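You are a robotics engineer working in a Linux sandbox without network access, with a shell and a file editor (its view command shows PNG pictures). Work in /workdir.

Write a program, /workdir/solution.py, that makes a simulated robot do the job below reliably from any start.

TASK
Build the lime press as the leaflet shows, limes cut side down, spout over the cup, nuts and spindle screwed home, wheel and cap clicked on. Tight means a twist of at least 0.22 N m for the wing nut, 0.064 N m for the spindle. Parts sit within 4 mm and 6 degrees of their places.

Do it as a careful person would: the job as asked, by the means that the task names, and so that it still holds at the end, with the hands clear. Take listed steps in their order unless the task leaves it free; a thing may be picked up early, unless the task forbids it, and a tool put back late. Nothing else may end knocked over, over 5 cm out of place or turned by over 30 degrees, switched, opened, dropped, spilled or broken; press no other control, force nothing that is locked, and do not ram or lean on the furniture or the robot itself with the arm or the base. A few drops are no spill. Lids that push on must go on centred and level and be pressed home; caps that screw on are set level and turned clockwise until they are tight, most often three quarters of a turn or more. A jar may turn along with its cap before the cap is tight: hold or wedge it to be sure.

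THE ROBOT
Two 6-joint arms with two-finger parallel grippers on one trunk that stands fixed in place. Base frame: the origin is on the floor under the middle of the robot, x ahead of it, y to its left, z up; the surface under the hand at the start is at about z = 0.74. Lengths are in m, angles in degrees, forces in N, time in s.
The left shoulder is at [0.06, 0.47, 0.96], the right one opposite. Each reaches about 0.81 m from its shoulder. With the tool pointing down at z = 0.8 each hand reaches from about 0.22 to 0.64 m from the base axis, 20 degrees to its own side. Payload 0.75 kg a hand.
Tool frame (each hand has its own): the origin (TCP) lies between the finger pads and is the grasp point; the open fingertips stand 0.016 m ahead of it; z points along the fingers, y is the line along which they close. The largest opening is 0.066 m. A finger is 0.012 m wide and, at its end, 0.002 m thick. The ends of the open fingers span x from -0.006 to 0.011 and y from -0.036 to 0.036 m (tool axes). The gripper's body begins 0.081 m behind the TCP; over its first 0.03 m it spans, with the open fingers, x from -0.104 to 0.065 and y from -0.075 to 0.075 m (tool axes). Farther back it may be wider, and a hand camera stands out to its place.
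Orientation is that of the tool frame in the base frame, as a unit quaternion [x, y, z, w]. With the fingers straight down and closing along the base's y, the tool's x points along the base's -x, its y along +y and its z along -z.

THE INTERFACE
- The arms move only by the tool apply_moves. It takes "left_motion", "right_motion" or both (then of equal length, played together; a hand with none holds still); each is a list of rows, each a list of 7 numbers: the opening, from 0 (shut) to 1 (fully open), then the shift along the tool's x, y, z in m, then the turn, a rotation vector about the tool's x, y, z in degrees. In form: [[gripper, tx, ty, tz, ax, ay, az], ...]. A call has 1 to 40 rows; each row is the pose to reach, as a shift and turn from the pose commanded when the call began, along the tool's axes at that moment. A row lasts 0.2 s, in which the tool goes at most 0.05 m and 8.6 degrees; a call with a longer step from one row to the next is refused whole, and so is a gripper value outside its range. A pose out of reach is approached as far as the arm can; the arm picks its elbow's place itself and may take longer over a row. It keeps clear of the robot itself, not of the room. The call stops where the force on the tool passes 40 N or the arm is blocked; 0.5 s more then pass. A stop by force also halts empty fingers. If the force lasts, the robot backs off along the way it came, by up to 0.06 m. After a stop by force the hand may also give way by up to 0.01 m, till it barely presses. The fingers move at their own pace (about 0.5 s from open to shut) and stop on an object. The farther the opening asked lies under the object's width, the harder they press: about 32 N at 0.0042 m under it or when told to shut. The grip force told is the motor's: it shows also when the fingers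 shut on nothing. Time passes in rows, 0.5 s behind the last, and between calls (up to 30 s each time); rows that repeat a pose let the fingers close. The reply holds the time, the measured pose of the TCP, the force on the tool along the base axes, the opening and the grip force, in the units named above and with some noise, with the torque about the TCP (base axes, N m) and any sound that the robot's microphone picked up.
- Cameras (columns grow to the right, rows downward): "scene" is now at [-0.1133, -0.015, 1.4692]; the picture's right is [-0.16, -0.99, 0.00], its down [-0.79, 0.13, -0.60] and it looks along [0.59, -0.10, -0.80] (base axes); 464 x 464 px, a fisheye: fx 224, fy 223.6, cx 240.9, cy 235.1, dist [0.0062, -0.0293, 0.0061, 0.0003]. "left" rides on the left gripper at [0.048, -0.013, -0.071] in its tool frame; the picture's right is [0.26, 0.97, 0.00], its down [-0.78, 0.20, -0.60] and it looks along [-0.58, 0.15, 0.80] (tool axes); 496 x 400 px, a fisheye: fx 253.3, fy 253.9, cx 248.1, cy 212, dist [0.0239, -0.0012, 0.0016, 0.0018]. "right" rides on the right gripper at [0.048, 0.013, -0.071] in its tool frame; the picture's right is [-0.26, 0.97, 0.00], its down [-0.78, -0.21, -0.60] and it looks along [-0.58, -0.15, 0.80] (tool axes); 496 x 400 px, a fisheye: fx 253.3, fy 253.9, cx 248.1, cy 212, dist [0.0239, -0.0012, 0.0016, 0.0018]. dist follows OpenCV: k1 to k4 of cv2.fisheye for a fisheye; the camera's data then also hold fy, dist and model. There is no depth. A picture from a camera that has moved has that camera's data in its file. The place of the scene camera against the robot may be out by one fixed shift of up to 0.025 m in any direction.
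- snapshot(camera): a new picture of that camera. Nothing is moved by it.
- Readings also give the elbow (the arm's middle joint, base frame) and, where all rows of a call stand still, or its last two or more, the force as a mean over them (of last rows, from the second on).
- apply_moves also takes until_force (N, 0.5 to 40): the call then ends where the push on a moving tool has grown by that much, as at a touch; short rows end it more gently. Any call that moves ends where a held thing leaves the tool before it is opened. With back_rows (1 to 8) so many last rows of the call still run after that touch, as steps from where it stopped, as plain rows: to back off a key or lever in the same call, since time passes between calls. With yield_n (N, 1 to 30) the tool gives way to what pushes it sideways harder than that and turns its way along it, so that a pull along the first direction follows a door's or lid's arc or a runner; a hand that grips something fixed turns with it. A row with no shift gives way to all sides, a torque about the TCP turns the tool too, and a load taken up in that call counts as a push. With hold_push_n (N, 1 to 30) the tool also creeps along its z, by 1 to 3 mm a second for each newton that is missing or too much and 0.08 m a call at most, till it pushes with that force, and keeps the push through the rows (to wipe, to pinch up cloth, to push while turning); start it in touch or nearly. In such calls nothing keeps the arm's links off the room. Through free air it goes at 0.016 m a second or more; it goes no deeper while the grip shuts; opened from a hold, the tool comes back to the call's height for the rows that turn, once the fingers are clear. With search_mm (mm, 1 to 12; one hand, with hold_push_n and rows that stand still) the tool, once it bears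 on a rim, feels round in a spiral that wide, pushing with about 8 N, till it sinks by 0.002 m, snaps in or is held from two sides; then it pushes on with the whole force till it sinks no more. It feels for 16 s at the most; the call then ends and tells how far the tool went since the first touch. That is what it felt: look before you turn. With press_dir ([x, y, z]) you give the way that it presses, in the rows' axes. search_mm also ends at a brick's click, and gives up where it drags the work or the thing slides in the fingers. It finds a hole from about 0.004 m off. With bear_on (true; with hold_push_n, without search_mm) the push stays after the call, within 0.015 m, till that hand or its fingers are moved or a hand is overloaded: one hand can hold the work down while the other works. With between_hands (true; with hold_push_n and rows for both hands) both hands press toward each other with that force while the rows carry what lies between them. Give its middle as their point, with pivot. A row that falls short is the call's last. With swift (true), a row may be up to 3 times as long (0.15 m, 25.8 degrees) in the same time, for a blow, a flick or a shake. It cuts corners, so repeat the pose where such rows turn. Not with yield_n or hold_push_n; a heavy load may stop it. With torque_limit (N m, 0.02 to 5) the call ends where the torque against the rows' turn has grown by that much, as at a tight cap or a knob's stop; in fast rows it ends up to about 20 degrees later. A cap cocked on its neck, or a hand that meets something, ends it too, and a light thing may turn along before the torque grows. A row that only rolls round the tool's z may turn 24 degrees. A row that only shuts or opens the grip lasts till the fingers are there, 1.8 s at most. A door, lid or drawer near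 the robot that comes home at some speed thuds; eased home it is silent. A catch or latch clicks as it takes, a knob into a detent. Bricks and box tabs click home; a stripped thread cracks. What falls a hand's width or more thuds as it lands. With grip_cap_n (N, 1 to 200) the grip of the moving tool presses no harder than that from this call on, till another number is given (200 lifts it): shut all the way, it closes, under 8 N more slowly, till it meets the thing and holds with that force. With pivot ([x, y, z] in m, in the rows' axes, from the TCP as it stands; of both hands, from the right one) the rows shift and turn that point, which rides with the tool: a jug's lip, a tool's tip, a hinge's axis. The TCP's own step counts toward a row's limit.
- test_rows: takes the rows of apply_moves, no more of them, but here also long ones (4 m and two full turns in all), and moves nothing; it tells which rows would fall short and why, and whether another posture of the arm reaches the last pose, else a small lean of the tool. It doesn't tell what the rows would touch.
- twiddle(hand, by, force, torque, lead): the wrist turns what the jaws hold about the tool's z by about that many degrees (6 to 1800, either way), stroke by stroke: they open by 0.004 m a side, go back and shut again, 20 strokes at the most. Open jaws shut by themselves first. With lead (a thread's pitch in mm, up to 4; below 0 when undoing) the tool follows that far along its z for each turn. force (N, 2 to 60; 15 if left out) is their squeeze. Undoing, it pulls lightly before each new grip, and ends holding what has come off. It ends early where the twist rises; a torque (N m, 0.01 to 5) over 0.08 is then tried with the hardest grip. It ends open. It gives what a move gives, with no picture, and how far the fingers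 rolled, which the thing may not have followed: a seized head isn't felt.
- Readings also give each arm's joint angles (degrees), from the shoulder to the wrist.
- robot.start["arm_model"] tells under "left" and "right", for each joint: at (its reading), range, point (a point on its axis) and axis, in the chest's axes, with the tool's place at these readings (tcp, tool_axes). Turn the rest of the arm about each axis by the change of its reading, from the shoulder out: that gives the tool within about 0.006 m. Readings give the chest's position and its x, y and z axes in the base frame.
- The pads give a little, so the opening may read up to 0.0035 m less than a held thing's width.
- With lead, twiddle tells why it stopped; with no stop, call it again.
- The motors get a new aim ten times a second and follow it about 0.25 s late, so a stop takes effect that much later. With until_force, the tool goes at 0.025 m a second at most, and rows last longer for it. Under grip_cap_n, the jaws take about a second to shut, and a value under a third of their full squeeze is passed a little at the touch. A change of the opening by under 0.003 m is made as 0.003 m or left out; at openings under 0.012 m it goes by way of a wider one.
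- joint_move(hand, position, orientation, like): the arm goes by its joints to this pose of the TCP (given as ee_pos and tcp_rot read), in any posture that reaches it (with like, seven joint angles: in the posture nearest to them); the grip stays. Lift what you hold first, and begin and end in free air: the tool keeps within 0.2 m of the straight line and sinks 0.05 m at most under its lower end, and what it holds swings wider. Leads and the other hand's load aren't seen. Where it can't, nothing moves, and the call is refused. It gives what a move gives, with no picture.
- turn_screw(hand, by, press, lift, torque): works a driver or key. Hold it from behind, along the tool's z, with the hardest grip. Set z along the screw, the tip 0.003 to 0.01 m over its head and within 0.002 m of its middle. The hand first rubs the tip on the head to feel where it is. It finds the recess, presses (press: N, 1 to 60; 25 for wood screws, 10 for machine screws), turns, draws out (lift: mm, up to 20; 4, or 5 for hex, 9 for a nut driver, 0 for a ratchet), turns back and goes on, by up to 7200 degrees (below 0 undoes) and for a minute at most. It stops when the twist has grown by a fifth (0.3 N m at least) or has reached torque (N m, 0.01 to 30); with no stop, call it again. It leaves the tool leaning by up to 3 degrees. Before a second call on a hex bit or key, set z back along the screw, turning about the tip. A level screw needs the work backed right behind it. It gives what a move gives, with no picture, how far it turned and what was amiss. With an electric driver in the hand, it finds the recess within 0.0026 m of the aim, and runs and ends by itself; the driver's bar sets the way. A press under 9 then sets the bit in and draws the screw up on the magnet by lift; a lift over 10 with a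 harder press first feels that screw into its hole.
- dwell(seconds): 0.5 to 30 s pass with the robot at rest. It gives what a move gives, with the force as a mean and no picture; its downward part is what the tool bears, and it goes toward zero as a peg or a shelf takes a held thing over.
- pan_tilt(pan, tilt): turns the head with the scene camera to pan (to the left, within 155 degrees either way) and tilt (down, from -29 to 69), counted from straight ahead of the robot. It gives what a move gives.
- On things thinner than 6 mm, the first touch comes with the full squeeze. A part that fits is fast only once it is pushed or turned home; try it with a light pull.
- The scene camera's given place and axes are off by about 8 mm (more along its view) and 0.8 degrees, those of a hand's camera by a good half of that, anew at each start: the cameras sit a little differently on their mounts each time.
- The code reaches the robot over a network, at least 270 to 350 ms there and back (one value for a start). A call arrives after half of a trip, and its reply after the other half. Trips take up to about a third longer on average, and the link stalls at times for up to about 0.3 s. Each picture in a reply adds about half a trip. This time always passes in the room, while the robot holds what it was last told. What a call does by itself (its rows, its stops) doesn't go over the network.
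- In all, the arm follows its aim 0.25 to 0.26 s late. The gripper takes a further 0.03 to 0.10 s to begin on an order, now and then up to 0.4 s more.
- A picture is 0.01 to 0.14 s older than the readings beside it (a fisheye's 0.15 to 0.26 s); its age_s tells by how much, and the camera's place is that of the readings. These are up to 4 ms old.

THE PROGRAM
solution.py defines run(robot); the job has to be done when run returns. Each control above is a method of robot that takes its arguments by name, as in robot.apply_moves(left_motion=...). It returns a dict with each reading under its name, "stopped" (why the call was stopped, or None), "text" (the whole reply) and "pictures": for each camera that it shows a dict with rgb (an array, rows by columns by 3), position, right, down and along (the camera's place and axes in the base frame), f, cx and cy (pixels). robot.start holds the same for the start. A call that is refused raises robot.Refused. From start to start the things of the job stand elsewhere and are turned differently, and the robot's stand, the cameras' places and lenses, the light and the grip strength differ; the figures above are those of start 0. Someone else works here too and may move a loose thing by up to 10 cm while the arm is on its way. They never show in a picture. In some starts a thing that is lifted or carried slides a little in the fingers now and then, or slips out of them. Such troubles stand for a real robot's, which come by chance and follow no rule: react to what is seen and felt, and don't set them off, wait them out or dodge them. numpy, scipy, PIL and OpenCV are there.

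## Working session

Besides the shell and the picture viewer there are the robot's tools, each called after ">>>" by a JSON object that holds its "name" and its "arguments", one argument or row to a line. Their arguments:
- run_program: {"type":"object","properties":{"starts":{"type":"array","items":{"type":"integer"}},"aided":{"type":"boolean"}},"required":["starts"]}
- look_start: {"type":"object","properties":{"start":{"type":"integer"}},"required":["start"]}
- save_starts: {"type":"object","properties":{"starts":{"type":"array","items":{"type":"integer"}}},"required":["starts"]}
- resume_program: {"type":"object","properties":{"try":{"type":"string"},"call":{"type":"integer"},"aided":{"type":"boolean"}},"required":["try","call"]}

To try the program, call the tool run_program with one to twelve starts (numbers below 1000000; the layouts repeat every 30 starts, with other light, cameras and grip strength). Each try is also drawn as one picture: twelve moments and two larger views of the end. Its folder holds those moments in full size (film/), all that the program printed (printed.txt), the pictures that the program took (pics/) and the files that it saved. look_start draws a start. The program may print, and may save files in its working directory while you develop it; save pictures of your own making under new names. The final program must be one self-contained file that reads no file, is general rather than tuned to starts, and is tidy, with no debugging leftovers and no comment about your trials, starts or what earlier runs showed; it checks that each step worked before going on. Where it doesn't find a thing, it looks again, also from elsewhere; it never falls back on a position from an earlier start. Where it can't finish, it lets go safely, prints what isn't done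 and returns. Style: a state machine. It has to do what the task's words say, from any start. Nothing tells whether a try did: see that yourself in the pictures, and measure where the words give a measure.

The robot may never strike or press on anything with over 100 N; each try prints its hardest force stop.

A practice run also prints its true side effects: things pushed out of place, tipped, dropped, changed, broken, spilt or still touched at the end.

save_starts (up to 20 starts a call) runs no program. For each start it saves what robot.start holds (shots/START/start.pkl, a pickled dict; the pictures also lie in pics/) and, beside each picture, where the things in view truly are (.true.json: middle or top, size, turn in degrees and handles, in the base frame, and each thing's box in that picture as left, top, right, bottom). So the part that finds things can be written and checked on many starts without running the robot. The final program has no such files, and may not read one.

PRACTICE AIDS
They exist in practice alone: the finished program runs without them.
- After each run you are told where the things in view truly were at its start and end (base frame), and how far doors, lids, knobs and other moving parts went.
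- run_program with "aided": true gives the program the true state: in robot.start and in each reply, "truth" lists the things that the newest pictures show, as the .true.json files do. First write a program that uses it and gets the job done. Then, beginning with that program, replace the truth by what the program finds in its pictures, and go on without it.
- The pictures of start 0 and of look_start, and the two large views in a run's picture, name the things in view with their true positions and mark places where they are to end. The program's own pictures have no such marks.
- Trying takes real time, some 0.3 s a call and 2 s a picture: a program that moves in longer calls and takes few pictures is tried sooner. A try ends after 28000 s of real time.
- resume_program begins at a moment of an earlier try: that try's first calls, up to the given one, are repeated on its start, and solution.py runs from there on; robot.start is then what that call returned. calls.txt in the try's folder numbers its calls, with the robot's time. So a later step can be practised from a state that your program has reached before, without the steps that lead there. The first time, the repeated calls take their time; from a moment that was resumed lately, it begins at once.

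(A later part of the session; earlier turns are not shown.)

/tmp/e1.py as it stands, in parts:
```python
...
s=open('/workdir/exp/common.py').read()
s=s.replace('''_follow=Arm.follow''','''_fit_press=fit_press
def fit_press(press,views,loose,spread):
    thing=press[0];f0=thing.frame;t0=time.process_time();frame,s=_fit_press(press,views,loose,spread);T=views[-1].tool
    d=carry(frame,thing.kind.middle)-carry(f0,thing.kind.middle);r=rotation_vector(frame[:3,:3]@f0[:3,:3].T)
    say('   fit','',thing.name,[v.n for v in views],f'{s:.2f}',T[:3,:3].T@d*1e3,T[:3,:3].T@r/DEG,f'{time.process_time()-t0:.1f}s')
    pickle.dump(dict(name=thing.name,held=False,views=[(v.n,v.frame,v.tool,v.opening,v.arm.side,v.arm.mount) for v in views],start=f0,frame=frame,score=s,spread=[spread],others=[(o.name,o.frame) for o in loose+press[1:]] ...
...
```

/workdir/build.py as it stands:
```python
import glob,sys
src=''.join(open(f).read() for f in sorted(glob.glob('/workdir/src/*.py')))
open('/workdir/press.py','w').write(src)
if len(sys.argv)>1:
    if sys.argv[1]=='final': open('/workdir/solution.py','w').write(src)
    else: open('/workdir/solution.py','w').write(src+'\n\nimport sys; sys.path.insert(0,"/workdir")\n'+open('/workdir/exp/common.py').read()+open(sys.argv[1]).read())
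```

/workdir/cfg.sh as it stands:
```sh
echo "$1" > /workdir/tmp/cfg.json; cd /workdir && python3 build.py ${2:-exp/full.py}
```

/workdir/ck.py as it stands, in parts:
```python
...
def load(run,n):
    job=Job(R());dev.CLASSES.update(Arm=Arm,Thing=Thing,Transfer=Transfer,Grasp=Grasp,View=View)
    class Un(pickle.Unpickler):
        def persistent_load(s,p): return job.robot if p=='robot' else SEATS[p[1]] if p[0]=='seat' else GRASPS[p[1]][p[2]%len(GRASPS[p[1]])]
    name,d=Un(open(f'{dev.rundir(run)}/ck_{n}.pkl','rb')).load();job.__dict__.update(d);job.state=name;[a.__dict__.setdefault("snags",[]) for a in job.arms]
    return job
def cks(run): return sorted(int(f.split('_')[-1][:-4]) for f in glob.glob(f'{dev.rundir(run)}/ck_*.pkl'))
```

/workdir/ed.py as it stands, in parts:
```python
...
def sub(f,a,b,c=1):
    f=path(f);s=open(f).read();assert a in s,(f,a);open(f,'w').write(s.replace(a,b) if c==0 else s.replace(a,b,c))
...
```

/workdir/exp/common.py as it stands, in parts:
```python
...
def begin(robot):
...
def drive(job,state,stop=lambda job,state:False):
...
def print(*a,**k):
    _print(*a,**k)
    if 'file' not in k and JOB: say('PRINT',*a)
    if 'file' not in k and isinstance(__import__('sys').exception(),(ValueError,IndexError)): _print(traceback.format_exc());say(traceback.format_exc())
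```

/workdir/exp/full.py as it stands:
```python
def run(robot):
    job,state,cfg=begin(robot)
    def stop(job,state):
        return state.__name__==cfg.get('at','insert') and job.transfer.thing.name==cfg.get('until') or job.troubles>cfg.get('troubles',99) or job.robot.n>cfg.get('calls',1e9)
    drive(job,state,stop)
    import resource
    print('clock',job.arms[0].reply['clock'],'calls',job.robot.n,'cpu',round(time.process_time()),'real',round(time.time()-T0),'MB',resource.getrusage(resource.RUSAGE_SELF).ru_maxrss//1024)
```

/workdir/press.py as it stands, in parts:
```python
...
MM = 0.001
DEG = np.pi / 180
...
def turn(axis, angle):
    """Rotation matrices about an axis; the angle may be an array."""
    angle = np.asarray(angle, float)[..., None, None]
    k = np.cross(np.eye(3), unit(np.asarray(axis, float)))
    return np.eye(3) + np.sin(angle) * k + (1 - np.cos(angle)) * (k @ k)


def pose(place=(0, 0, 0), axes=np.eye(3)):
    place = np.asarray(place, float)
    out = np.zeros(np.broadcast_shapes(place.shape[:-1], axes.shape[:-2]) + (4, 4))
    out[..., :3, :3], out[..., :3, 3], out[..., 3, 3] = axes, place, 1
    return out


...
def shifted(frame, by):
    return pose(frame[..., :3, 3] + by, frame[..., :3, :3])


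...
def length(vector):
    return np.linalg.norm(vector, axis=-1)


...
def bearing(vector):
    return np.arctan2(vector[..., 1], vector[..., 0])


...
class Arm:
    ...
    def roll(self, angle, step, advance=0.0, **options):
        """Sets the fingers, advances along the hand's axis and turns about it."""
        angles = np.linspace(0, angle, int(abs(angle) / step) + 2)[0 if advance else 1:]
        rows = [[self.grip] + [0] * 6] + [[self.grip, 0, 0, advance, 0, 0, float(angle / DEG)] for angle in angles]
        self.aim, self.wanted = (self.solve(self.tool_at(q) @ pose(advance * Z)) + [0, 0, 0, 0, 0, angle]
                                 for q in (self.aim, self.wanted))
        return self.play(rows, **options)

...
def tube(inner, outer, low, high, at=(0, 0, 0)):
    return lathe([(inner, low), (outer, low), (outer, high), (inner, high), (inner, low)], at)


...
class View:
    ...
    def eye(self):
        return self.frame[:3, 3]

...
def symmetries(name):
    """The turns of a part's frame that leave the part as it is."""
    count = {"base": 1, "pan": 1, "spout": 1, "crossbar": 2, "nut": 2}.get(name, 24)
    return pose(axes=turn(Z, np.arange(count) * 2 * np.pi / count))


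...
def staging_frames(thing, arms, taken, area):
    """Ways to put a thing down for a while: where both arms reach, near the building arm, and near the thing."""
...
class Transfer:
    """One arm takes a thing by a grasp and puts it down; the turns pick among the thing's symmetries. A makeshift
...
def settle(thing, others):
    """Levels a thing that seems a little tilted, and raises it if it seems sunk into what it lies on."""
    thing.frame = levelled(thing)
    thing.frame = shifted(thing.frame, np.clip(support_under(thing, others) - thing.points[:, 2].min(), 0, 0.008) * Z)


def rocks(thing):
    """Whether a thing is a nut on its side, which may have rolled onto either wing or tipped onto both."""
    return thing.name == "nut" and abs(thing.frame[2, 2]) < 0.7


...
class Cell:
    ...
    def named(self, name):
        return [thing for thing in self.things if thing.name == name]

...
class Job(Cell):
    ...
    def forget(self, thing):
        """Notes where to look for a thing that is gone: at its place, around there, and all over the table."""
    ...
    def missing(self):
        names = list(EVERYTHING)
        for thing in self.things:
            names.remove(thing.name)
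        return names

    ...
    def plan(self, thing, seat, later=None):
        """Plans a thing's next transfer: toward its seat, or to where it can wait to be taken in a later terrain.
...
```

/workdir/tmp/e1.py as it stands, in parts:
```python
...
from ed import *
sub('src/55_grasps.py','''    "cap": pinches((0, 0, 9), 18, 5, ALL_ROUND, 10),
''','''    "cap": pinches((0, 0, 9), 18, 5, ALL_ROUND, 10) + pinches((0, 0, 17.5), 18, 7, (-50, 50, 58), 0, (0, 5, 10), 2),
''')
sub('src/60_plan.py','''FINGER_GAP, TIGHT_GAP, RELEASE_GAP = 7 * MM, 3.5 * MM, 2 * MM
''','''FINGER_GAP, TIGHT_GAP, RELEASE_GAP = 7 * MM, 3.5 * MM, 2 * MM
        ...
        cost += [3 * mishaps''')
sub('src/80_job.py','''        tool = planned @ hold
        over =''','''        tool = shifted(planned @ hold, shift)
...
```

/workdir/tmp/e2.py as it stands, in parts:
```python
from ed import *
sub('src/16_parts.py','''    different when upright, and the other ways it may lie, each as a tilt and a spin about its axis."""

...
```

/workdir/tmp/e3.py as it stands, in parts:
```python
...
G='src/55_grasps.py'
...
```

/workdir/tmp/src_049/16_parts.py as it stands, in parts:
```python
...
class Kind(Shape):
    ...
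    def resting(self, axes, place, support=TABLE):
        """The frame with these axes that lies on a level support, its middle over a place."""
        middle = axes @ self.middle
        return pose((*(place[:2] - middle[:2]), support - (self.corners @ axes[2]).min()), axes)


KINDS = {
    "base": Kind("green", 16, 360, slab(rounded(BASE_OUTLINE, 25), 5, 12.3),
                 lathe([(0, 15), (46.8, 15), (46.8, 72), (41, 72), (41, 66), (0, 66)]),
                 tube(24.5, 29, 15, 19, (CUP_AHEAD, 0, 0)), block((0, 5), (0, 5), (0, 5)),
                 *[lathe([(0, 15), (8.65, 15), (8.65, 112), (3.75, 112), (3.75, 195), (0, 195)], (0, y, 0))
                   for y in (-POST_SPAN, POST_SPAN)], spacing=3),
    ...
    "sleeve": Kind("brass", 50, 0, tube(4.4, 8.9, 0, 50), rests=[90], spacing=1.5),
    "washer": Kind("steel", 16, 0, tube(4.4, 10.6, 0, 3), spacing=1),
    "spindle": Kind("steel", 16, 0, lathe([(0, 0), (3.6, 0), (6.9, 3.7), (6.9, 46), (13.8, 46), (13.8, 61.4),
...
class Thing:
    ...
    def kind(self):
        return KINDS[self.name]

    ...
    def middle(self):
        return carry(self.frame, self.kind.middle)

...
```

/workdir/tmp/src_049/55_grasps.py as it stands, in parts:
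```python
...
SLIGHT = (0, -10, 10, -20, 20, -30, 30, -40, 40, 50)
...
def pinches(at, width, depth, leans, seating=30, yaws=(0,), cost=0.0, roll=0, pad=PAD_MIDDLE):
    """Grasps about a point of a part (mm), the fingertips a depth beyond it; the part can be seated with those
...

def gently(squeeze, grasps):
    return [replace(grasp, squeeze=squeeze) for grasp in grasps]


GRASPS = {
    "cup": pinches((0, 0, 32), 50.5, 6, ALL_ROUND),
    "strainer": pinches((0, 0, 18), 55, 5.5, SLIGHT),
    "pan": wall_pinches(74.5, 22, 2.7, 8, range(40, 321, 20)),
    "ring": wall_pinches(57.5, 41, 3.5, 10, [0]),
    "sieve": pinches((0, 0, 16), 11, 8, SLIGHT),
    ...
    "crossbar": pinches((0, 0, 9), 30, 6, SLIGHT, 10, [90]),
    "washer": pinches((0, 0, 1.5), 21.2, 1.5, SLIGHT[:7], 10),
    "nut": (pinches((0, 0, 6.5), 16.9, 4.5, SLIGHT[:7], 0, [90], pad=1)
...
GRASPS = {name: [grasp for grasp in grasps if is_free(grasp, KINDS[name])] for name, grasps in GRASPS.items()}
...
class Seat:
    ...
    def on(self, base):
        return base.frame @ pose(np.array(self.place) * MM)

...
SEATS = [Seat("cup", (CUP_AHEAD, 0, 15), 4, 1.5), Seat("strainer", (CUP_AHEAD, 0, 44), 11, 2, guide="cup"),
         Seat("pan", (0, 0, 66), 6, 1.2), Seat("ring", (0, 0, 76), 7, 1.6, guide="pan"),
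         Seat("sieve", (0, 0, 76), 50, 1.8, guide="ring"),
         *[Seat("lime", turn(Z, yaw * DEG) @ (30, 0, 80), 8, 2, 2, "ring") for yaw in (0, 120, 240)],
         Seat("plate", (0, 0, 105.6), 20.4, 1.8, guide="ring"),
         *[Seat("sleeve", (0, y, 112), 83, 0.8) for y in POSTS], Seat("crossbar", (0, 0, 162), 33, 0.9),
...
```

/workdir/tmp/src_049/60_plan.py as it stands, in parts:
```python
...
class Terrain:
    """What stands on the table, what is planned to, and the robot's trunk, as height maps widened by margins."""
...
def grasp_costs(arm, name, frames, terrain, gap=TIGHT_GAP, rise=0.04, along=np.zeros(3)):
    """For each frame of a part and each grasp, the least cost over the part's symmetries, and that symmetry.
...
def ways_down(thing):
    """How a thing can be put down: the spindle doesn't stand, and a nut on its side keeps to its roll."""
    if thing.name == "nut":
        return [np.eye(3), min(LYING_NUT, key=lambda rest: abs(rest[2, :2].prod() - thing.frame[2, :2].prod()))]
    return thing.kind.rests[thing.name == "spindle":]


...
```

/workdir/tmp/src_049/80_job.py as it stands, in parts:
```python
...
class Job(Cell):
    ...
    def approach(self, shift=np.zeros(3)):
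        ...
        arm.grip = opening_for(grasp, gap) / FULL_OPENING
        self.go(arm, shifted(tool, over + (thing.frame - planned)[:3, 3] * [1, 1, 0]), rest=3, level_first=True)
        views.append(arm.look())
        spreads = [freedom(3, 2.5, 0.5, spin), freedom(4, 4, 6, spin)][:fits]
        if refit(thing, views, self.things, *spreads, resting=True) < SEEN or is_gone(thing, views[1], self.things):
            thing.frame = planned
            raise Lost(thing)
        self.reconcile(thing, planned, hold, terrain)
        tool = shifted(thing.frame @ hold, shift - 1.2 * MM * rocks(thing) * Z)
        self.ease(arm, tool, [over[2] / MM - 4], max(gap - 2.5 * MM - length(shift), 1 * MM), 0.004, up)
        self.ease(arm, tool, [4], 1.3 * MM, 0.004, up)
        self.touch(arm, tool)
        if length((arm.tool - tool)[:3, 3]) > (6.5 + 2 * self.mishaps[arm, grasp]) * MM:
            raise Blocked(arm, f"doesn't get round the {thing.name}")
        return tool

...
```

```bash
cd /workdir && python3 - <<'E'
from ed import *
sub('src/16_parts.py','''tube(4.4, 10.6, 0, 3), spacing=1),''','''tube(4.4, 10.6, 0, 3), falls=[90], spacing=1),''')
sub('src/55_grasps.py','''def gently(squeeze''','''def corner_pinches(height, width, depth, leans, cost):
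    """Grasps of a thin part with the lowest corners of the leaning fingers, these a depth under its middle."""
    return [pinches((0, 0, height), width, depth * np.cos(lean * DEG), [lean], -1, cost=cost,
                    pad=(9 if lean > 0 else -1.3) - depth * np.sin(lean * DEG))[0] for lean in leans]


def gently(squeeze''')
sub('src/55_grasps.py','''    "washer": pinches((0, 0, 1.5), 21.2, 1.5, SLIGHT[:7], 10),''','''    "washer": (pinches((0, 0, 1.5), 21.2, 1.5, SLIGHT[:7], 10)
               + corner_pinches(1.5, 21.2, 2.4, (-22, 22, -34, 34, -45, 45, -53, 53), 3)),''')
sub('src/60_plan.py','''    """How a thing can be put down: the spindle doesn't stand, and a nut on its side keeps to its roll."""''','''    """How a thing can be put down: spindle and washer don't stand, and a nut on its side keeps to its roll."""''')
sub('src/60_plan.py','''    return thing.kind.rests[thing.name == "spindle":]''','''    return thing.kind.rests[:1] if thing.name == "washer" else thing.kind.rests[thing.name == "spindle":]''')
sub('src/80_job.py','''        tool = shifted(thing.frame @ hold, shift - 1.2 * MM * rocks(thing) * Z)''','''        sink = 1.2 * MM if rocks(thing) else 0.8 * MM * (thing.name == "washer")
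        tool = shifted(thing.frame @ hold, shift - sink * Z)''')
E
python3 build.py && cat > tmp/r96.py <<'E'
from ck import *
import time
job=load('048.90',cks('048.90')[-1])
arms=job.arms
axis=np.array([0.442,0.186]); 
b=job.base; z=b.frame[2,3]
yaw=bearing(np.array([0.352-0.442,0.248-0.186]))
b.frame=pose((*axis,z),turn(Z,yaw))
built=[Thing(s.name,s.on(b),seat=s) for s in SEATS[:12]]
terrain=Terrain([b,*built],arms)
w=KINDS['washer']
print(len(GRASPS['washer']))
xs=np.arange(0.25,0.8,0.025);ys=np.arange(-0.2,0.5,0.025)
spots=np.array([(x,y) for x in xs for y in ys]+[(0.618,0.128)])
frames=np.array([w.resting(np.eye(3),s) for s in spots])
frames=np.concatenate([frames[:1],frames])
cs=[grasp_costs(a,'washer',frames,terrain)[0][1:] for a in arms]
old=np.isfinite(np.minimum(*cs)[:,:7]).any(1);new=np.isfinite(np.minimum(*cs)).any(1)
print(cs[0][-1])
for i,x in enumerate(xs):
    print(f'{x:.3f}',''.join('o' if old[i*len(ys)+j] else '+' if new[i*len(ys)+j] else '.' for j in range(len(ys))))
E
PYTHONPATH=. python3 tmp/r96.py
```

```text
Traceback (most recent call last):
  File "/workdir/tmp/r96.py", line 1, in <module>
    from ck import *
  File "/workdir/ck.py", line 2, in <module>
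    import pickle,dev,press as P,numpy as np,glob
  File "/workdir/press.py", line 7, in <module>
    import cv2
ModuleNotFoundError: No module named 'cv2'
```

```bash
cd /workdir && PYTHONPATH=.:$PYTHONPATH python3 tmp/r96.py
```

```text
15
[  inf   inf   inf   inf   inf   inf   inf   inf 6.751   inf   inf   inf   inf   inf   inf]
0.250 oooooooooooooooooooooooooooo
0.275 oooooooooooooooooooooooooooo
0.300 ooooooooooooooooo..ooooooooo
0.325 oooooooooooooo......oooooooo
0.350 ooooooooooo++........ooooooo
0.375 oooooooooo++.........ooooooo
0.400 ooooooooooo..........ooooooo
0.425 oooooooooo+..........ooooooo
0.450 oooooooooo+..........ooooooo
0.475 ooooooooo+++.........ooooooo
0.500 oooooooo+++++.......+ooooooo
0.525 ooooooo+++o+.......++ooooooo
0.550 oooooo++++++.......+oooooooo
0.575 oooo+++++++....+.+oooooooooo
0.600 ooo+++++++..+.o+oooooooooooo
0.625 o+++++++......+++ooooooooooo
0.650 +++++++........+++oooooooooo
0.675 ++++++.........++++++ooooooo
0.700 ++++............++++++++++++
0.725 ++..............++++++++++++
0.750 ..................++++++++++
0.775 ....................++++++++
```

```bash
cd /workdir && cat > exp/wash.py <<'E'
def run(robot):
    global ways_down
    job,state,cfg=begin(robot)
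    at_choose=lambda job,state: state.__name__=='choose'
    state=drive(job,state,at_choose)
    seat=next(s for s in SEATS if s.name=='washer');G=GRASPS['washer'];usual=ways_down
    def move(w,only=None):
        job.mishaps.clear()
        for a in job.arms:
            for g in G:
                if only is not None and g is not G[only]: job.mishaps[a,g]=50
        try: st=job.plan(w,seat,job.terrain(w))
        except Failed as e: print('plan',e);return
        t=job.transfer;i=G.index(t.grasp)
        drive(job,st,at_choose);job.transfer=None
        print('moved',t.arm.side,'grasp',i,'there',w in job.things,(w.middle*1e3),'up',round(w.frame[2,2],2))
    def refind():
        for _ in range(4):
            if 'washer' in job.missing() and job.leads: drive(job,job.search,at_choose);print('search: missing',job.missing())
    def near(p): return min(job.named('washer'),key=lambda t:length(t.middle-p))
    w=job.named('washer')[0]
    for rep in range(2):
        ways_down=lambda thing:[turn(Y,90*DEG)]
        move(w);ways_down=usual
        p=w.middle
        if w in job.things:
            w.frame=shifted(KINDS['washer'].resting(np.eye(3),p[:2]+np.array([0.04,0.03])),0.03*Z);job.forget(w)
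        refind();w=near(p);print('found',w.middle*1e3,round(w.frame[2,2],2),round(w.score,2))
        move(w);refind();w=near(w.middle)
    k=int(abs(robot.start['right_ee_pos'][1])*1e4)
    for j in range(3):
        move(w,7+(k+3*j)%8);refind();w=near(w.middle)
E
bash cfg.sh '{}' exp/wash.py
```

```text
(no output)
```

>>> {"name": "run_program", "arguments": {
  "starts": [104,96,97,99]
}}

```text
start 104: the program ran to its end; ended at 307 s after 116 calls; force stops 0; side effects: none; picture: runs/050_start104/film.png
truly, at the start (base frame, m): screw press base middle [0.511, 0.058, 0.837], turned -88.0 degrees; juice cup middle [0.332, 0.024, 0.76], turned 89.0 degrees; pip strainer middle [0.325, 0.187, 0.751], turned 67.0 degrees; juice pan middle [0.521, 0.268, 0.754], turned -89.0 degrees; slotted press ring middle [0.564, 0.464, 0.765], turned -118.0 degrees; brass sieve middle [0.371, 0.488, 0.752], turned 157.0 degrees; lime half middle [0.368, -0.138, 0.753], turned 69.0 degrees; lime half middle [0.295, -0.054, 0.753], turned -71.0 degrees; lime half middle [0.285, -0.308, 0.753], turned -12.0 degrees; press plate middle [0.34, 0.31, 0.759], turned -92.0 degrees; crossbar middle [0.46, -0.225, 0.75], turned -90.0 degrees; brass sleeve middle [0.403, -0.493, 0.765], turned -115.0 degrees; washer middle [0.557, -0.276, 0.757], turned -92.0 degrees; brass sleeve middle [0.732, -0.267, 0.765], turned 156.0 degrees; washer middle [0.556, -0.316, 0.757], turned -92.0 degrees; wing nut middle [0.3, -0.21, 0.747], turned -59.0 degrees
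truly, at the end (base frame, m): screw press base middle [0.511, 0.058, 0.837], turned -88.0 degrees; juice cup middle [0.332, 0.024, 0.76], turned 89.0 degrees; pip strainer middle [0.321, 0.119, 0.751], turned 68.0 degrees; juice pan middle [0.521, 0.268, 0.754], turned -89.0 degrees; slotted press ring middle [0.564, 0.464, 0.765], turned -118.0 degrees; brass sieve middle [0.371, 0.488, 0.752], turned 157.0 degrees; lime half middle [0.368, -0.138, 0.753], turned 69.0 degrees; lime half middle [0.295, -0.054, 0.753], turned -71.0 degrees; lime half middle [0.285, -0.308, 0.753], turned -12.0 degrees; press plate middle [0.34, 0.31, 0.759], turned -92.0 degrees; crossbar middle [0.46, -0.225, 0.75], turned -90.0 degrees; brass sleeve middle [0.403, -0.493, 0.765], turned -115.0 degrees; washer middle [0.557, -0.275, 0.757], turned -92.0 degrees; brass sleeve middle [0.732, -0.267, 0.765], turned 156.0 degrees; washer middle [0.3, 0.077, 0.741], turned -52.0 degrees; wing nut middle [0.3, -0.21, 0.747], turned -59.0 degrees
plan the washer can't be brought to its place as it seems to lie
search: missing ['nut']
found [ 549.9 -316.6  758.4] 1.0 0.56
moved right grasp 0 there True [374.9 -23.1 741.4] up 1.0
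plan the washer can't be brought to its place as it seems to lie
search: missing ['nut']
found [374.6 -22.6 742.5] 1.0 0.4
moved left grasp 2 there True [295.2  76.5 741.6] up 1.0
moved left grasp 8 there True [295.7  76.2 741.7] up 1.0
pick: the left hand has met something
moved left grasp 11 there True [294.8  76.7 742.1] up 1.0
pick: the left hand has met something
moved left grasp 14 there True [294.8  76.7 742.1] up 1.0

start 96: the program ran to its end; ended at 325 s after 130 calls; force stops 0; side effects: none; picture: runs/050_start96/film.png
truly, at the start (base frame, m): screw press base middle [0.433, -0.01, 0.837], turned -90.0 degrees; juice cup middle [0.342, -0.195, 0.76], turned -6.0 degrees; pip strainer middle [0.267, 0.1, 0.751], turned 129.0 degrees; juice pan middle [0.466, 0.21, 0.754], turned -97.0 degrees; slotted press ring middle [0.667, 0.378, 0.765], turned 55.0 degrees; brass sieve middle [0.378, 0.426, 0.752], turned -61.0 degrees; lime half middle [0.6, -0.055, 0.753], turned 77.0 degrees; lime half middle [0.359, -0.264, 0.758], turned -4.0 degrees; lime half middle [0.345, -0.386, 0.759], turned 14.0 degrees; press plate middle [0.287, 0.224, 0.759], turned -13.0 degrees; crossbar middle [0.421, -0.325, 0.75], turned 87.0 degrees; brass sleeve middle [0.587, 0.062, 0.765], turned 83.0 degrees; washer middle [0.497, -0.32, 0.757], turned -90.0 degrees; brass sleeve middle [0.369, -0.532, 0.765], turned 54.0 degrees; washer middle [0.497, -0.36, 0.757], turned -90.0 degrees; wing nut middle [0.621, -0.389, 0.748], turned 64.0 degrees
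truly, at the end (base frame, m): screw press base middle [0.433, -0.01, 0.837], turned -90.0 degrees; juice cup middle [0.342, -0.195, 0.76], turned -6.0 degrees; pip strainer middle [0.267, 0.1, 0.751], turned 129.0 degrees; juice pan middle [0.466, 0.21, 0.754], turned -97.0 degrees; slotted press ring middle [0.667, 0.378, 0.765], turned 55.0 degrees; brass sieve middle [0.378, 0.426, 0.752], turned -61.0 degrees; lime half middle [0.6, -0.055, 0.753], turned 77.0 degrees; lime half middle [0.359, -0.264, 0.758], turned -4.0 degrees; lime half middle [0.345, -0.386, 0.759], turned 14.0 degrees; press plate middle [0.287, 0.224, 0.759], turned -13.0 degrees; crossbar middle [0.421, -0.325, 0.75], turned 87.0 degrees; brass sleeve middle [0.587, 0.062, 0.765], turned 83.0 degrees; washer middle [0.497, -0.32, 0.757], turned -90.0 degrees; washer middle [0.352, 0.1, 0.741], turned 54.0 degrees; wing nut middle [0.621, -0.389, 0.748], turned 64.0 degrees; wing nut middle [0.267, 0.009, 0.748], turned -145.0 degrees
plan the washer can't be brought to its place as it seems to lie
search: missing []
found [ 493.5 -356.7  758. ] 1.0 0.52
moved right grasp 0 there True [266.8 -78.3 741.2] up 1.0
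plan the washer can't be brought to its place as it seems to lie
search: missing []
found [266.9 -78.2 742.5] 1.0 0.52
moved right grasp 0 there True [265.7 -78.9 741.1] up 1.0
moved right grasp 12 there True [264.9 -76.6 740.5] up 1.0
moved right grasp 7 there True [306.3  61.  741.4] up 1.0
moved right grasp 10 there True [346.4 101.8 740.6] up 1.0

start 97: the program ran to its end; ended at 361 s after 134 calls; force stops 0; side effects: none; picture: runs/050_start97/film.png
truly, at the start (base frame, m): screw press base middle [0.417, -0.012, 0.837], turned -86.0 degrees; juice cup middle [0.287, -0.199, 0.76], turned -75.0 degrees; pip strainer middle [0.245, 0.12, 0.751], turned 65.0 degrees; juice pan middle [0.513, 0.222, 0.754], turned -80.0 degrees; slotted press ring middle [0.712, 0.405, 0.765], turned -149.0 degrees; brass sieve middle [0.443, 0.45, 0.752], turned 45.0 degrees; lime half middle [0.257, -0.303, 0.761], turned -21.0 degrees; lime half middle [0.236, -0.111, 0.753], turned 172.0 degrees; lime half middle [0.282, -0.404, 0.761], turned -103.0 degrees; press plate middle [0.307, 0.256, 0.759], turned 1.0 degrees; crossbar middle [0.389, -0.297, 0.75], turned -91.0 degrees; brass sleeve middle [0.428, -0.17, 0.748], turned -87.0 degrees; washer middle [0.482, -0.316, 0.757], turned -93.0 degrees; brass sleeve middle [0.625, -0.19, 0.765], turned 10.0 degrees; washer middle [0.48, -0.356, 0.757], turned -93.0 degrees; wing nut middle [0.382, -0.494, 0.748], turned 171.0 degrees
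truly, at the end (base frame, m): screw press base middle [0.417, -0.012, 0.837], turned -86.0 degrees; juice cup middle [0.287, -0.199, 0.76], turned -75.0 degrees; pip strainer middle [0.245, 0.12, 0.751], turned 65.0 degrees; juice pan middle [0.513, 0.222, 0.754], turned -80.0 degrees; slotted press ring middle [0.712, 0.405, 0.765], turned -149.0 degrees; brass sieve middle [0.443, 0.45, 0.752], turned 45.0 degrees; lime half middle [0.257, -0.303, 0.761], turned -21.0 degrees; lime half middle [0.236, -0.111, 0.753], turned 172.0 degrees; lime half middle [0.282, -0.404, 0.761], turned -103.0 degrees; press plate middle [0.307, 0.256, 0.759], turned 1.0 degrees; crossbar middle [0.389, -0.297, 0.75], turned -91.0 degrees; brass sleeve middle [0.428, -0.17, 0.748], turned -87.0 degrees; washer middle [0.481, -0.316, 0.757], turned -93.0 degrees; brass sleeve middle [0.625, -0.19, 0.765], turned 10.0 degrees; washer middle [0.329, 0.103, 0.741], turned -144.0 degrees; wing nut middle [0.382, -0.494, 0.748], turned 171.0 degrees
plan the washer can't be brought to its place as it seems to lie
search: missing []
found [ 468.5 -361.   757.3] 1.0 0.54
moved right grasp 0 there True [263.5  41.5 741.6] up 1.0
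plan the washer can't be brought to its place as it seems to lie
search: missing []
found [262.9  42.7 741.9] 1.0 0.35
put_down: the washer has slipped out of the fingers
moved left grasp 0 there False [276.6  54.4 817.3] up 1.0
search: missing []
pick: the washer isn't where it should be
moved left grasp 0 there False [267.4  47.2 741.5] up 1.0
search: missing []
moved left grasp 8 there True [322.6  99.8 741.5] up 1.0
moved left grasp 11 there True [322.  100.3 741.2] up 1.0

start 99: the program ran to its end; ended at 323 s after 133 calls; force stops 0; side effects: none; picture: runs/050_start99/film.png
truly, at the start (base frame, m): screw press base middle [0.433, 0.04, 0.837], turned -90.0 degrees; juice cup middle [0.305, -0.127, 0.76], turned 175.0 degrees; pip strainer middle [0.274, 0.109, 0.751], turned 107.0 degrees; juice pan middle [0.539, 0.301, 0.754], turned 94.0 degrees; slotted press ring middle [0.52, 0.511, 0.765], turned 157.0 degrees; brass sieve middle [0.315, 0.459, 0.752], turned -64.0 degrees; lime half middle [0.331, -0.265, 0.761], turned 155.0 degrees; lime half middle [0.334, -0.402, 0.76], turned 4.0 degrees; lime half middle [0.269, -0.006, 0.753], turned 126.0 degrees; press plate middle [0.309, 0.289, 0.759], turned -168.0 degrees; crossbar middle [0.421, -0.214, 0.75], turned -91.0 degrees; brass sleeve middle [0.615, -0.12, 0.765], turned -63.0 degrees; washer middle [0.497, -0.27, 0.757], turned -90.0 degrees; brass sleeve middle [0.522, -0.438, 0.765], turned -127.0 degrees; washer middle [0.497, -0.31, 0.757], turned -90.0 degrees; wing nut middle [0.366, -0.183, 0.748], turned -176.0 degrees
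truly, at the end (base frame, m): screw press base middle [0.433, 0.04, 0.837], turned -90.0 degrees; juice cup middle [0.305, -0.127, 0.76], turned 175.0 degrees; pip strainer middle [0.274, 0.109, 0.751], turned 107.0 degrees; juice pan middle [0.539, 0.301, 0.754], turned 94.0 degrees; slotted press ring middle [0.52, 0.511, 0.765], turned 157.0 degrees; brass sieve middle [0.315, 0.459, 0.752], turned -64.0 degrees; lime half middle [0.331, -0.265, 0.761], turned 155.0 degrees; lime half middle [0.334, -0.402, 0.76], turned 4.0 degrees; lime half middle [0.269, -0.006, 0.753], turned 126.0 degrees; press plate middle [0.309, 0.289, 0.759], turned -168.0 degrees; crossbar middle [0.421, -0.214, 0.75], turned -91.0 degrees; brass sleeve middle [0.615, -0.12, 0.765], turned -63.0 degrees; washer middle [0.351, 0.164, 0.741], turned 7.0 degrees; brass sleeve middle [0.522, -0.438, 0.765], turned -127.0 degrees; wing nut middle [0.366, -0.183, 0.748], turned -176.0 degrees; wing nut middle [0.231, -0.14, 0.748], turned 78.0 degrees
plan the washer can't be brought to its place as it seems to lie
search: missing []
found [ 488.9 -268.7  757.9] 1.0 0.49
moved right grasp 0 there True [301.5 -52.9 741.5] up 1.0
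plan the washer can't be brought to its place as it seems to lie
search: missing []
found [301.2 -53.  740.6] 1.0 0.39
moved right grasp 0 there True [301.4 -53.1 741.5] up 1.0
moved right grasp 7 there True [301.  -54.6 741. ] up 1.0
moved left grasp 10 there True [342.1 163.3 741. ] up 1.0
moved left grasp 0 there True [340.6 165.8 741.3] up 1.0
```

```bash
cd /workdir && tail -42 runs/050_start104/trace.txt | cut -c1-190; for s in 96 97 99; do grep "STATE pick\|TOUCH\|open 0.0\|HELD" runs/050_start$s/trace.txt | tail -15 | cut -c1-160; done
```

```text
87 246s/257    l open 28.2 -> 27.5 sq0 moved [-0.6  0.1  0.1] 
88 248s/258    l 5  [296.7  73.7 798.8] err [0.9 0.6 2.3] [-0.   0.2 -0.2] F [ 0.7  0.2 -5.7] op27.8  
89 248s/259    fit  washer [89] 0.47 [-1.1  0.2  0.1] [ 0.1  0.2 -0. ] 0.0s
89 248s/259 PRINT moved left grasp 2 there True [295.2  76.5 741.6] up 1.0
89 248s/261 STATE pick left washer stage w21 lean22
90 253s/262    l 7  [312.3 101.3 782.9] err [1.3 1.1 1. ] [ 0.1  0.2 -0.1] F [-1.3  0.5  1. ] op65.8  
91 253s/263    fit  washer [91] 0.62 [-0.5 -0.7 -0.2] [ 0. -0. -0.] 0.1s
92 256s/264    l 4  [297.2  74.5 767.9] err [ 1.1  0.3 -1.3] [ 0.1  0.  -0.2] F [-2.   3.3  2.9] op34.8  
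93 256s/265    fit  washer [91, 93] 0.67 [ 0.2  0.2 -0.7] [-0.  0.  0.] 0.1s
94 258s/265    l 2  [297.   74.9 764.1] err [ 1.2  0.  -0.4] [-0.   0.3  0.1] F [-3.7  5.6  4.5] op34.8  
95 259s/266    l 1  [297.   74.9 761.6] err [-0.1 -0.  -0.8] [0.1 0.2 0.3] F [-3.6  5.2  4.3] op34.8  
96 261s/266    l 3 TOUCH [297.   74.9 757.6] err [-1.3 -0.6 -1.9] [-0.   0.   0.5] F [-4.8  8.3  9.4] op34.2  
97 263s/267    l open 0.0 -> 18.3 sq32 moved [-0.6 -2.9  0.3] 
98 264s/268    l 4  [296.2  71.4 784.8] err [1.1 2.1 1.5] [-0.6  0.2  0.2] F [-0.2 -1.4 -5.8] op18.3  
98 264s/268 STATE put_down left washer stage w21 lean22
99 266s/270    l 2  [297.   75.9 783.8] err [-1.5 -1.   0.7] [ 0.  -0.1  0.2] F [ 3.3 -7.2 -4.2] op18.3  
100 266s/271    fit HELD washer [100] 0.57 [-0.2  0.1 -0.1] [ 0.1 -0.3 -0. ] 0.1s
101 269s/272    l 4  [296.9  75.8 764.6] err [0.1 0.3 1.3] [-0.2 -0.1 -0.1] F [-0.6 -0.1  2.9] op18.3  
102 271s/273    l 4 TOUCH [296.9  75.8 757.1] err [-2.3 -0.7 -2. ] [ 0.1 -0.5 -0.2] F [-1.   1.5  9.7] op18.3  
103 273s/274    l open 28.2 -> 27.5 sq0 moved [-0.5  1.7  0.2] 
104 275s/275    l 5  [299.1  75.8 799.8] err [-1.   1.8  0.6] [-0.4 -0.1 -0. ] F [ 1.4 -1.7 -4.9] op28.4  
105 275s/276    fit  washer [105] 0.62 [-1.6 -0.4  0.4] [ 0.1 -0.1 -0. ] 0.1s
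105 275s/276 PRINT moved left grasp 8 there True [295.7  76.2 741.7] up 1.0
105 275s/277 STATE pick left washer stage w21 lean45
106 283s/279    l 23  [281.6 104.7 779.6] err [-1.1  0.9  1.5] [-0.1  0.1 -0.3] F [-4.2  4.3  3.4] op66.1  
107 283s/280    fit  washer [107] 0.29 [0.2 0.9 0.1] [-0.  0. -0.] 0.1s
108 286s/281    l 4  [302.2  84.  764.6] err [2.4 0.7 0.8] [-0.2  0.  -0.1] F [-5.5  5.7  5.8] op35.1  
109 286s/282    fit  washer [107, 109] 0.30 [ 0.2  0.1 -0.2] [0. 0. 0.] 0.1s
110 288s/283    l 2  [302.1  84.1 760.2] err [ 5.1 -1.5 -1.6] [-0.1  0.3 -0.9] F [-8.2  8.9 13.3] op35.7  
111 290s/284    l 3  [302.1  84.1 755.2] err [ 8.3 -3.2 -5.1] [ 0.5  0.9 -1.5] F [-1.5  2.3 16.5] op35.7  
111 290s/284 PRINT pick: the left hand has met something
111 290s/284 STATE recover left washer stage w21 lean45
112 292s/284    l 4  [302.8  80.3 794.7] err [-1.2 -0.5 -1. ] [ 0.1  0.  -0.3] F [ 4.9 -6.  -6.4] op35.1  
112 292s/284 PRINT moved left grasp 11 there True [294.8  76.7 742.1] up 1.0
112 292s/286 STATE pick left washer stage w21 lean53
113 302s/289    l 36  [285.9 106.3 798.3] err [-1.2 -0.2 -0.9] [0.2 0.1 0. ] F [-4.4  4.7  3.4] op66.1  
114 302s/290    fit  washer [114] 0.12 [ 7.7 -1.9 -7.7] [-1.3 -4.8  1.8] 0.1s
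115 305s/291    l 6  [301.1  80.5 763.3] err [-6.   3.4 -4. ] [-0.3 -0.5 -1.1] F [-7.7  7.8 15.1] op31.6  
115 305s/291 PRINT pick: the left hand has met something
115 305s/291 STATE recover left washer stage w21 lean53
116 307s/292    l 4  [302.5  77.3 800.4] err [0.6 0.3 1.1] [ 0.1 -0.2  0. ] F [ 7.8 -6.5 -5.3] op31.0  
116 307s/292 PRINT moved left grasp 14 there True [294.8  76.7 742.1] up 1.0
81 218s/228 STATE pick right washer stage w21 lean45
88 235s/235    r 3 TOUCH [270.4 -80.  754.8] err [-1.9 -0.5 -1.3] [-0.1 -0.2 -0.1] F [ 0.3 -1.6  6.1] op35.8  
89 236s/236    r open 0.0 -> 18.4 sq33 moved [ 0.8 -0.  -0.7] 
92 241s/240    fit HELD washer [92] 0.66 [-1.4  0.3 -0.1] [-0.   0.3  0. ] 0.1s
94 246s/243    r 5 TOUCH [271.9 -79.8 755.6] err [-0.8 -1.  -1.4] [ 0.3 -0.  -0.1] F [-6.1 -6.7  6.4] op18.4  
97 249s/247 STATE pick right washer stage w21 lean22
105 268s/255    r 3 TOUCH [267.  -72.6 753.5] err [-0.4 -0.2 -2. ] [ 0.  -0.4 -0.1] F [2.3 3.3 7.5] op35.0  
106 270s/256    r open 0.0 -> 19.6 sq33 moved [0.3 0.1 0.1] 
109 279s/262    fit HELD washer [109] 0.47 [-1.1 -0.   1.4] [-0.1 -3.9 -0. ] 0.1s
111 284s/265    r 5 TOUCH [309.8  55.7 755.1] err [-0.4 -0.5  0.1] [ 0.  -0.3 -0.1] F [-5.7 -8.1  3.8] op19.6  
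114 287s/269 STATE pick right washer stage w21 lean34
121 307s/277    r 3 TOUCH [306.8  59.5 755.5] err [-1.1  0.1 -1.8] [0. 0. 0.] F [ -6.  -11.5   5.7] op35.2  
122 308s/277    r open 0.0 -> 19.6 sq33 moved [-0.9 -1.4  0.6] 
125 315s/283    fit HELD washer [125] 0.59 [-0.2  0.2  0.3] [-0.   0.1  0. ] 0.1s
127 320s/286    r 5 TOUCH [345.7  99.5 757.3] err [-2.1  0.3 -1.1] [ 0.2 -0.4 -0.1] F [-2.8 -6.2  3.9] op19.6  
61 168s/193    r 5 TOUCH [263.9  40.5 754.9] err [-1.   1.2 -2.4] [-0.4 -0.3 -0. ] F [-2.6 -7.2  5.8] op18.6  
70 198s/212 STATE pick left washer stage w21 lean0
79 226s/223    l 2 TOUCH [265.8  42.5 755.9] err [-0.7  0.8 -1.5] [-0.2  0.1  0.3] F [-2.6  7.4  7.4] op34.2  
80 227s/223    l open 0.0 -> 18.6 sq30 moved [-0.  -1.9 -0.1] 
90 252s/240 STATE pick left washer stage w21 lean0
101 291s/262 STATE pick left washer stage w21 lean22
109 318s/272    l 3 TOUCH [326.3 121.3 756.9] err [-1.1  1.5 -1.8] [-0.1 -0.1 -0.3] F [ 0.7  2.2 12.7] op35.4  
110 319s/272    l open 0.0 -> 18.7 sq31 moved [-1.1 -1.7  0.5] 
113 323s/276    fit HELD washer [113] 0.51 [ 0.2  0.4 -0.2] [-0.4 -0.6  0.2] 0.1s
115 327s/279    l 5 TOUCH [321.7  97.3 757. ] err [-1.7  0.5 -1.5] [-0.3 -0.2 -0. ] F [-4.5  5.   4.9] op18.7  
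118 331s/282 STATE pick left washer stage w21 lean45
125 347s/289    l 3 TOUCH [317.3  92.1 750.8] err [ 2.   1.7 -2.8] [-0.2 -0.1  0. ] F [-3.6  8.5  8.6] op35.0  
126 348s/290    l open 0.0 -> 18.4 sq30 moved [-0.2 -1.2 -0.1] 
129 352s/293    fit HELD washer [129] 0.38 [0.8 0.5 3.1] [-0.6  4.5 -0.6] 0.1s
131 356s/295    l 4 TOUCH [315.5  89.9 755.2] err [ 0.8  0.3 -0.2] [ 0.   0.1 -0. ] F [-3.9  9.6  2.5] op18.4  
84 221s/232 STATE pick right washer stage w21 lean22
91 236s/240    r 3 TOUCH [298.9 -48.6 753.1] err [ 1.4 -0.2 -2.2] [ 0.1  0.1 -0.1] F [-1.5 -3.5  8.9] op35.0  
92 238s/241    r open 0.0 -> 19.4 sq34 moved [-0.1  0.3  0. ] 
95 242s/245    fit HELD washer [95] 0.45 [0.1 0.1 0.6] [-0.1  0.4 -0.1] 0.1s
97 246s/248    r 5 TOUCH [298.3 -50.7 755.2] err [ 0.3 -0.4 -0.9] [ 0.1 -0.1  0. ] F [-0.5 -1.7  2.3] op19.4  
100 250s/252 STATE pick left washer stage w21 lean34
108 275s/262    l 3 TOUCH [300.6 -53.1 756.4] err [-2.3 -0.5 -1.4] [ 0.1 -0.1  0.1] F [-4.   9.6  6.8] op35.4  
109 276s/263    l open 0.0 -> 18.4 sq32 moved [-0.6 -0.4  0.2] 
112 284s/269    fit HELD washer [112] 0.60 [-0.2  0.3  0. ] [ 0.  -0.2 -0. ] 0.1s
114 289s/271    l 4 TOUCH [340.6 164.8 757.5] err [ 0.3 -1.6 -1.4] [0.3 0.2 0. ] F [-1.2  2.2  5.8] op18.4  
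117 293s/275 STATE pick left washer stage w21 lean0
124 309s/282    l 2 TOUCH [344.5 160.7 754.1] err [ 0.2  0.1 -1.3] [-0.   0.2 -0.2] F [ 1.1  0.3 10.9] op35.0  
125 311s/283    l open 0.0 -> 19.7 sq33 moved [-0.3 -0.4 -0.1] 
128 315s/287    fit HELD washer [128] 0.37 [0.  0.1 0.2] [-0.   0.3 -0. ] 0.1s
130 319s/289    l 4 TOUCH [342.5 163.2 755.2] err [ 0.   0.3 -0.4] [ 0.   0.2 -0. ] F [-4.4  4.7  4.5] op19.7  
```

```bash
cd /workdir && cat > exp/wash.py <<'E'
def run(robot):
    global ways_down
    job,state,cfg=begin(robot)
    at_choose=lambda job,state: state.__name__=='choose'
    state=drive(job,state,at_choose)
    seat=next(s for s in SEATS if s.name=='washer');G=GRASPS['washer'];usual=ways_down
    def go(w,st):
        t=job.transfer;i=G.index(t.grasp)
        drive(job,st,at_choose);job.transfer=None
        print('moved',t.arm.side,'grasp',i,'there',w in job.things,(w.middle*1e3),'up',round(w.frame[2,2],2))
    def stand(w):
        global ways_down
        settle(w,job.things);terrain=job.terrain(w)
        ways_down=lambda thing:[turn(Y,90*DEG)]
        frames=np.concatenate([w.frame[None],staging_frames(w,job.arms,terrain.maps[0]>0,job.area)]);ways_down=usual
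        best=[]
        for a in job.arms:
            c,t=grasp_costs(a,'washer',frames,terrain);tot=c[0]+c[1:];f,g=np.unravel_index(tot.argmin(),tot.shape);S=symmetries('washer')
            best.append((tot.min(),Transfer(a,w,None,G[g],S[t[0,g]],goal=frames[f+1]@S[t[f+1,g]])))
        c,job.transfer=min(best,key=lambda b:b[0]);print('stand cost',c)
        go(w,job.pick)
    def refind():
        for _ in range(3):
            if 'washer' in job.missing() and job.leads: drive(job,job.search,at_choose);print('search: missing',job.missing())
    def near(p): return min(job.named('washer'),key=lambda t:length(t.middle-p))
    w=job.named('washer')[0]
    for rep in range(2):
        stand(w)
        p=w.middle
        if w in job.things:
            w.frame=shifted(KINDS['washer'].resting(np.eye(3),p[:2]+np.array([0.04,0.03])),0.03*Z);job.forget(w)
        refind();w=near(p);print('found',w.middle*1e3,round(w.frame[2,2],2),round(w.score,2))
        try: go(w,job.plan(w,seat,job.terrain(w)))
        except Failed as e: print('plan',e)
        refind();w=near(w.middle)
E
bash cfg.sh '{}' exp/wash.py
```

```text
(no output)
```

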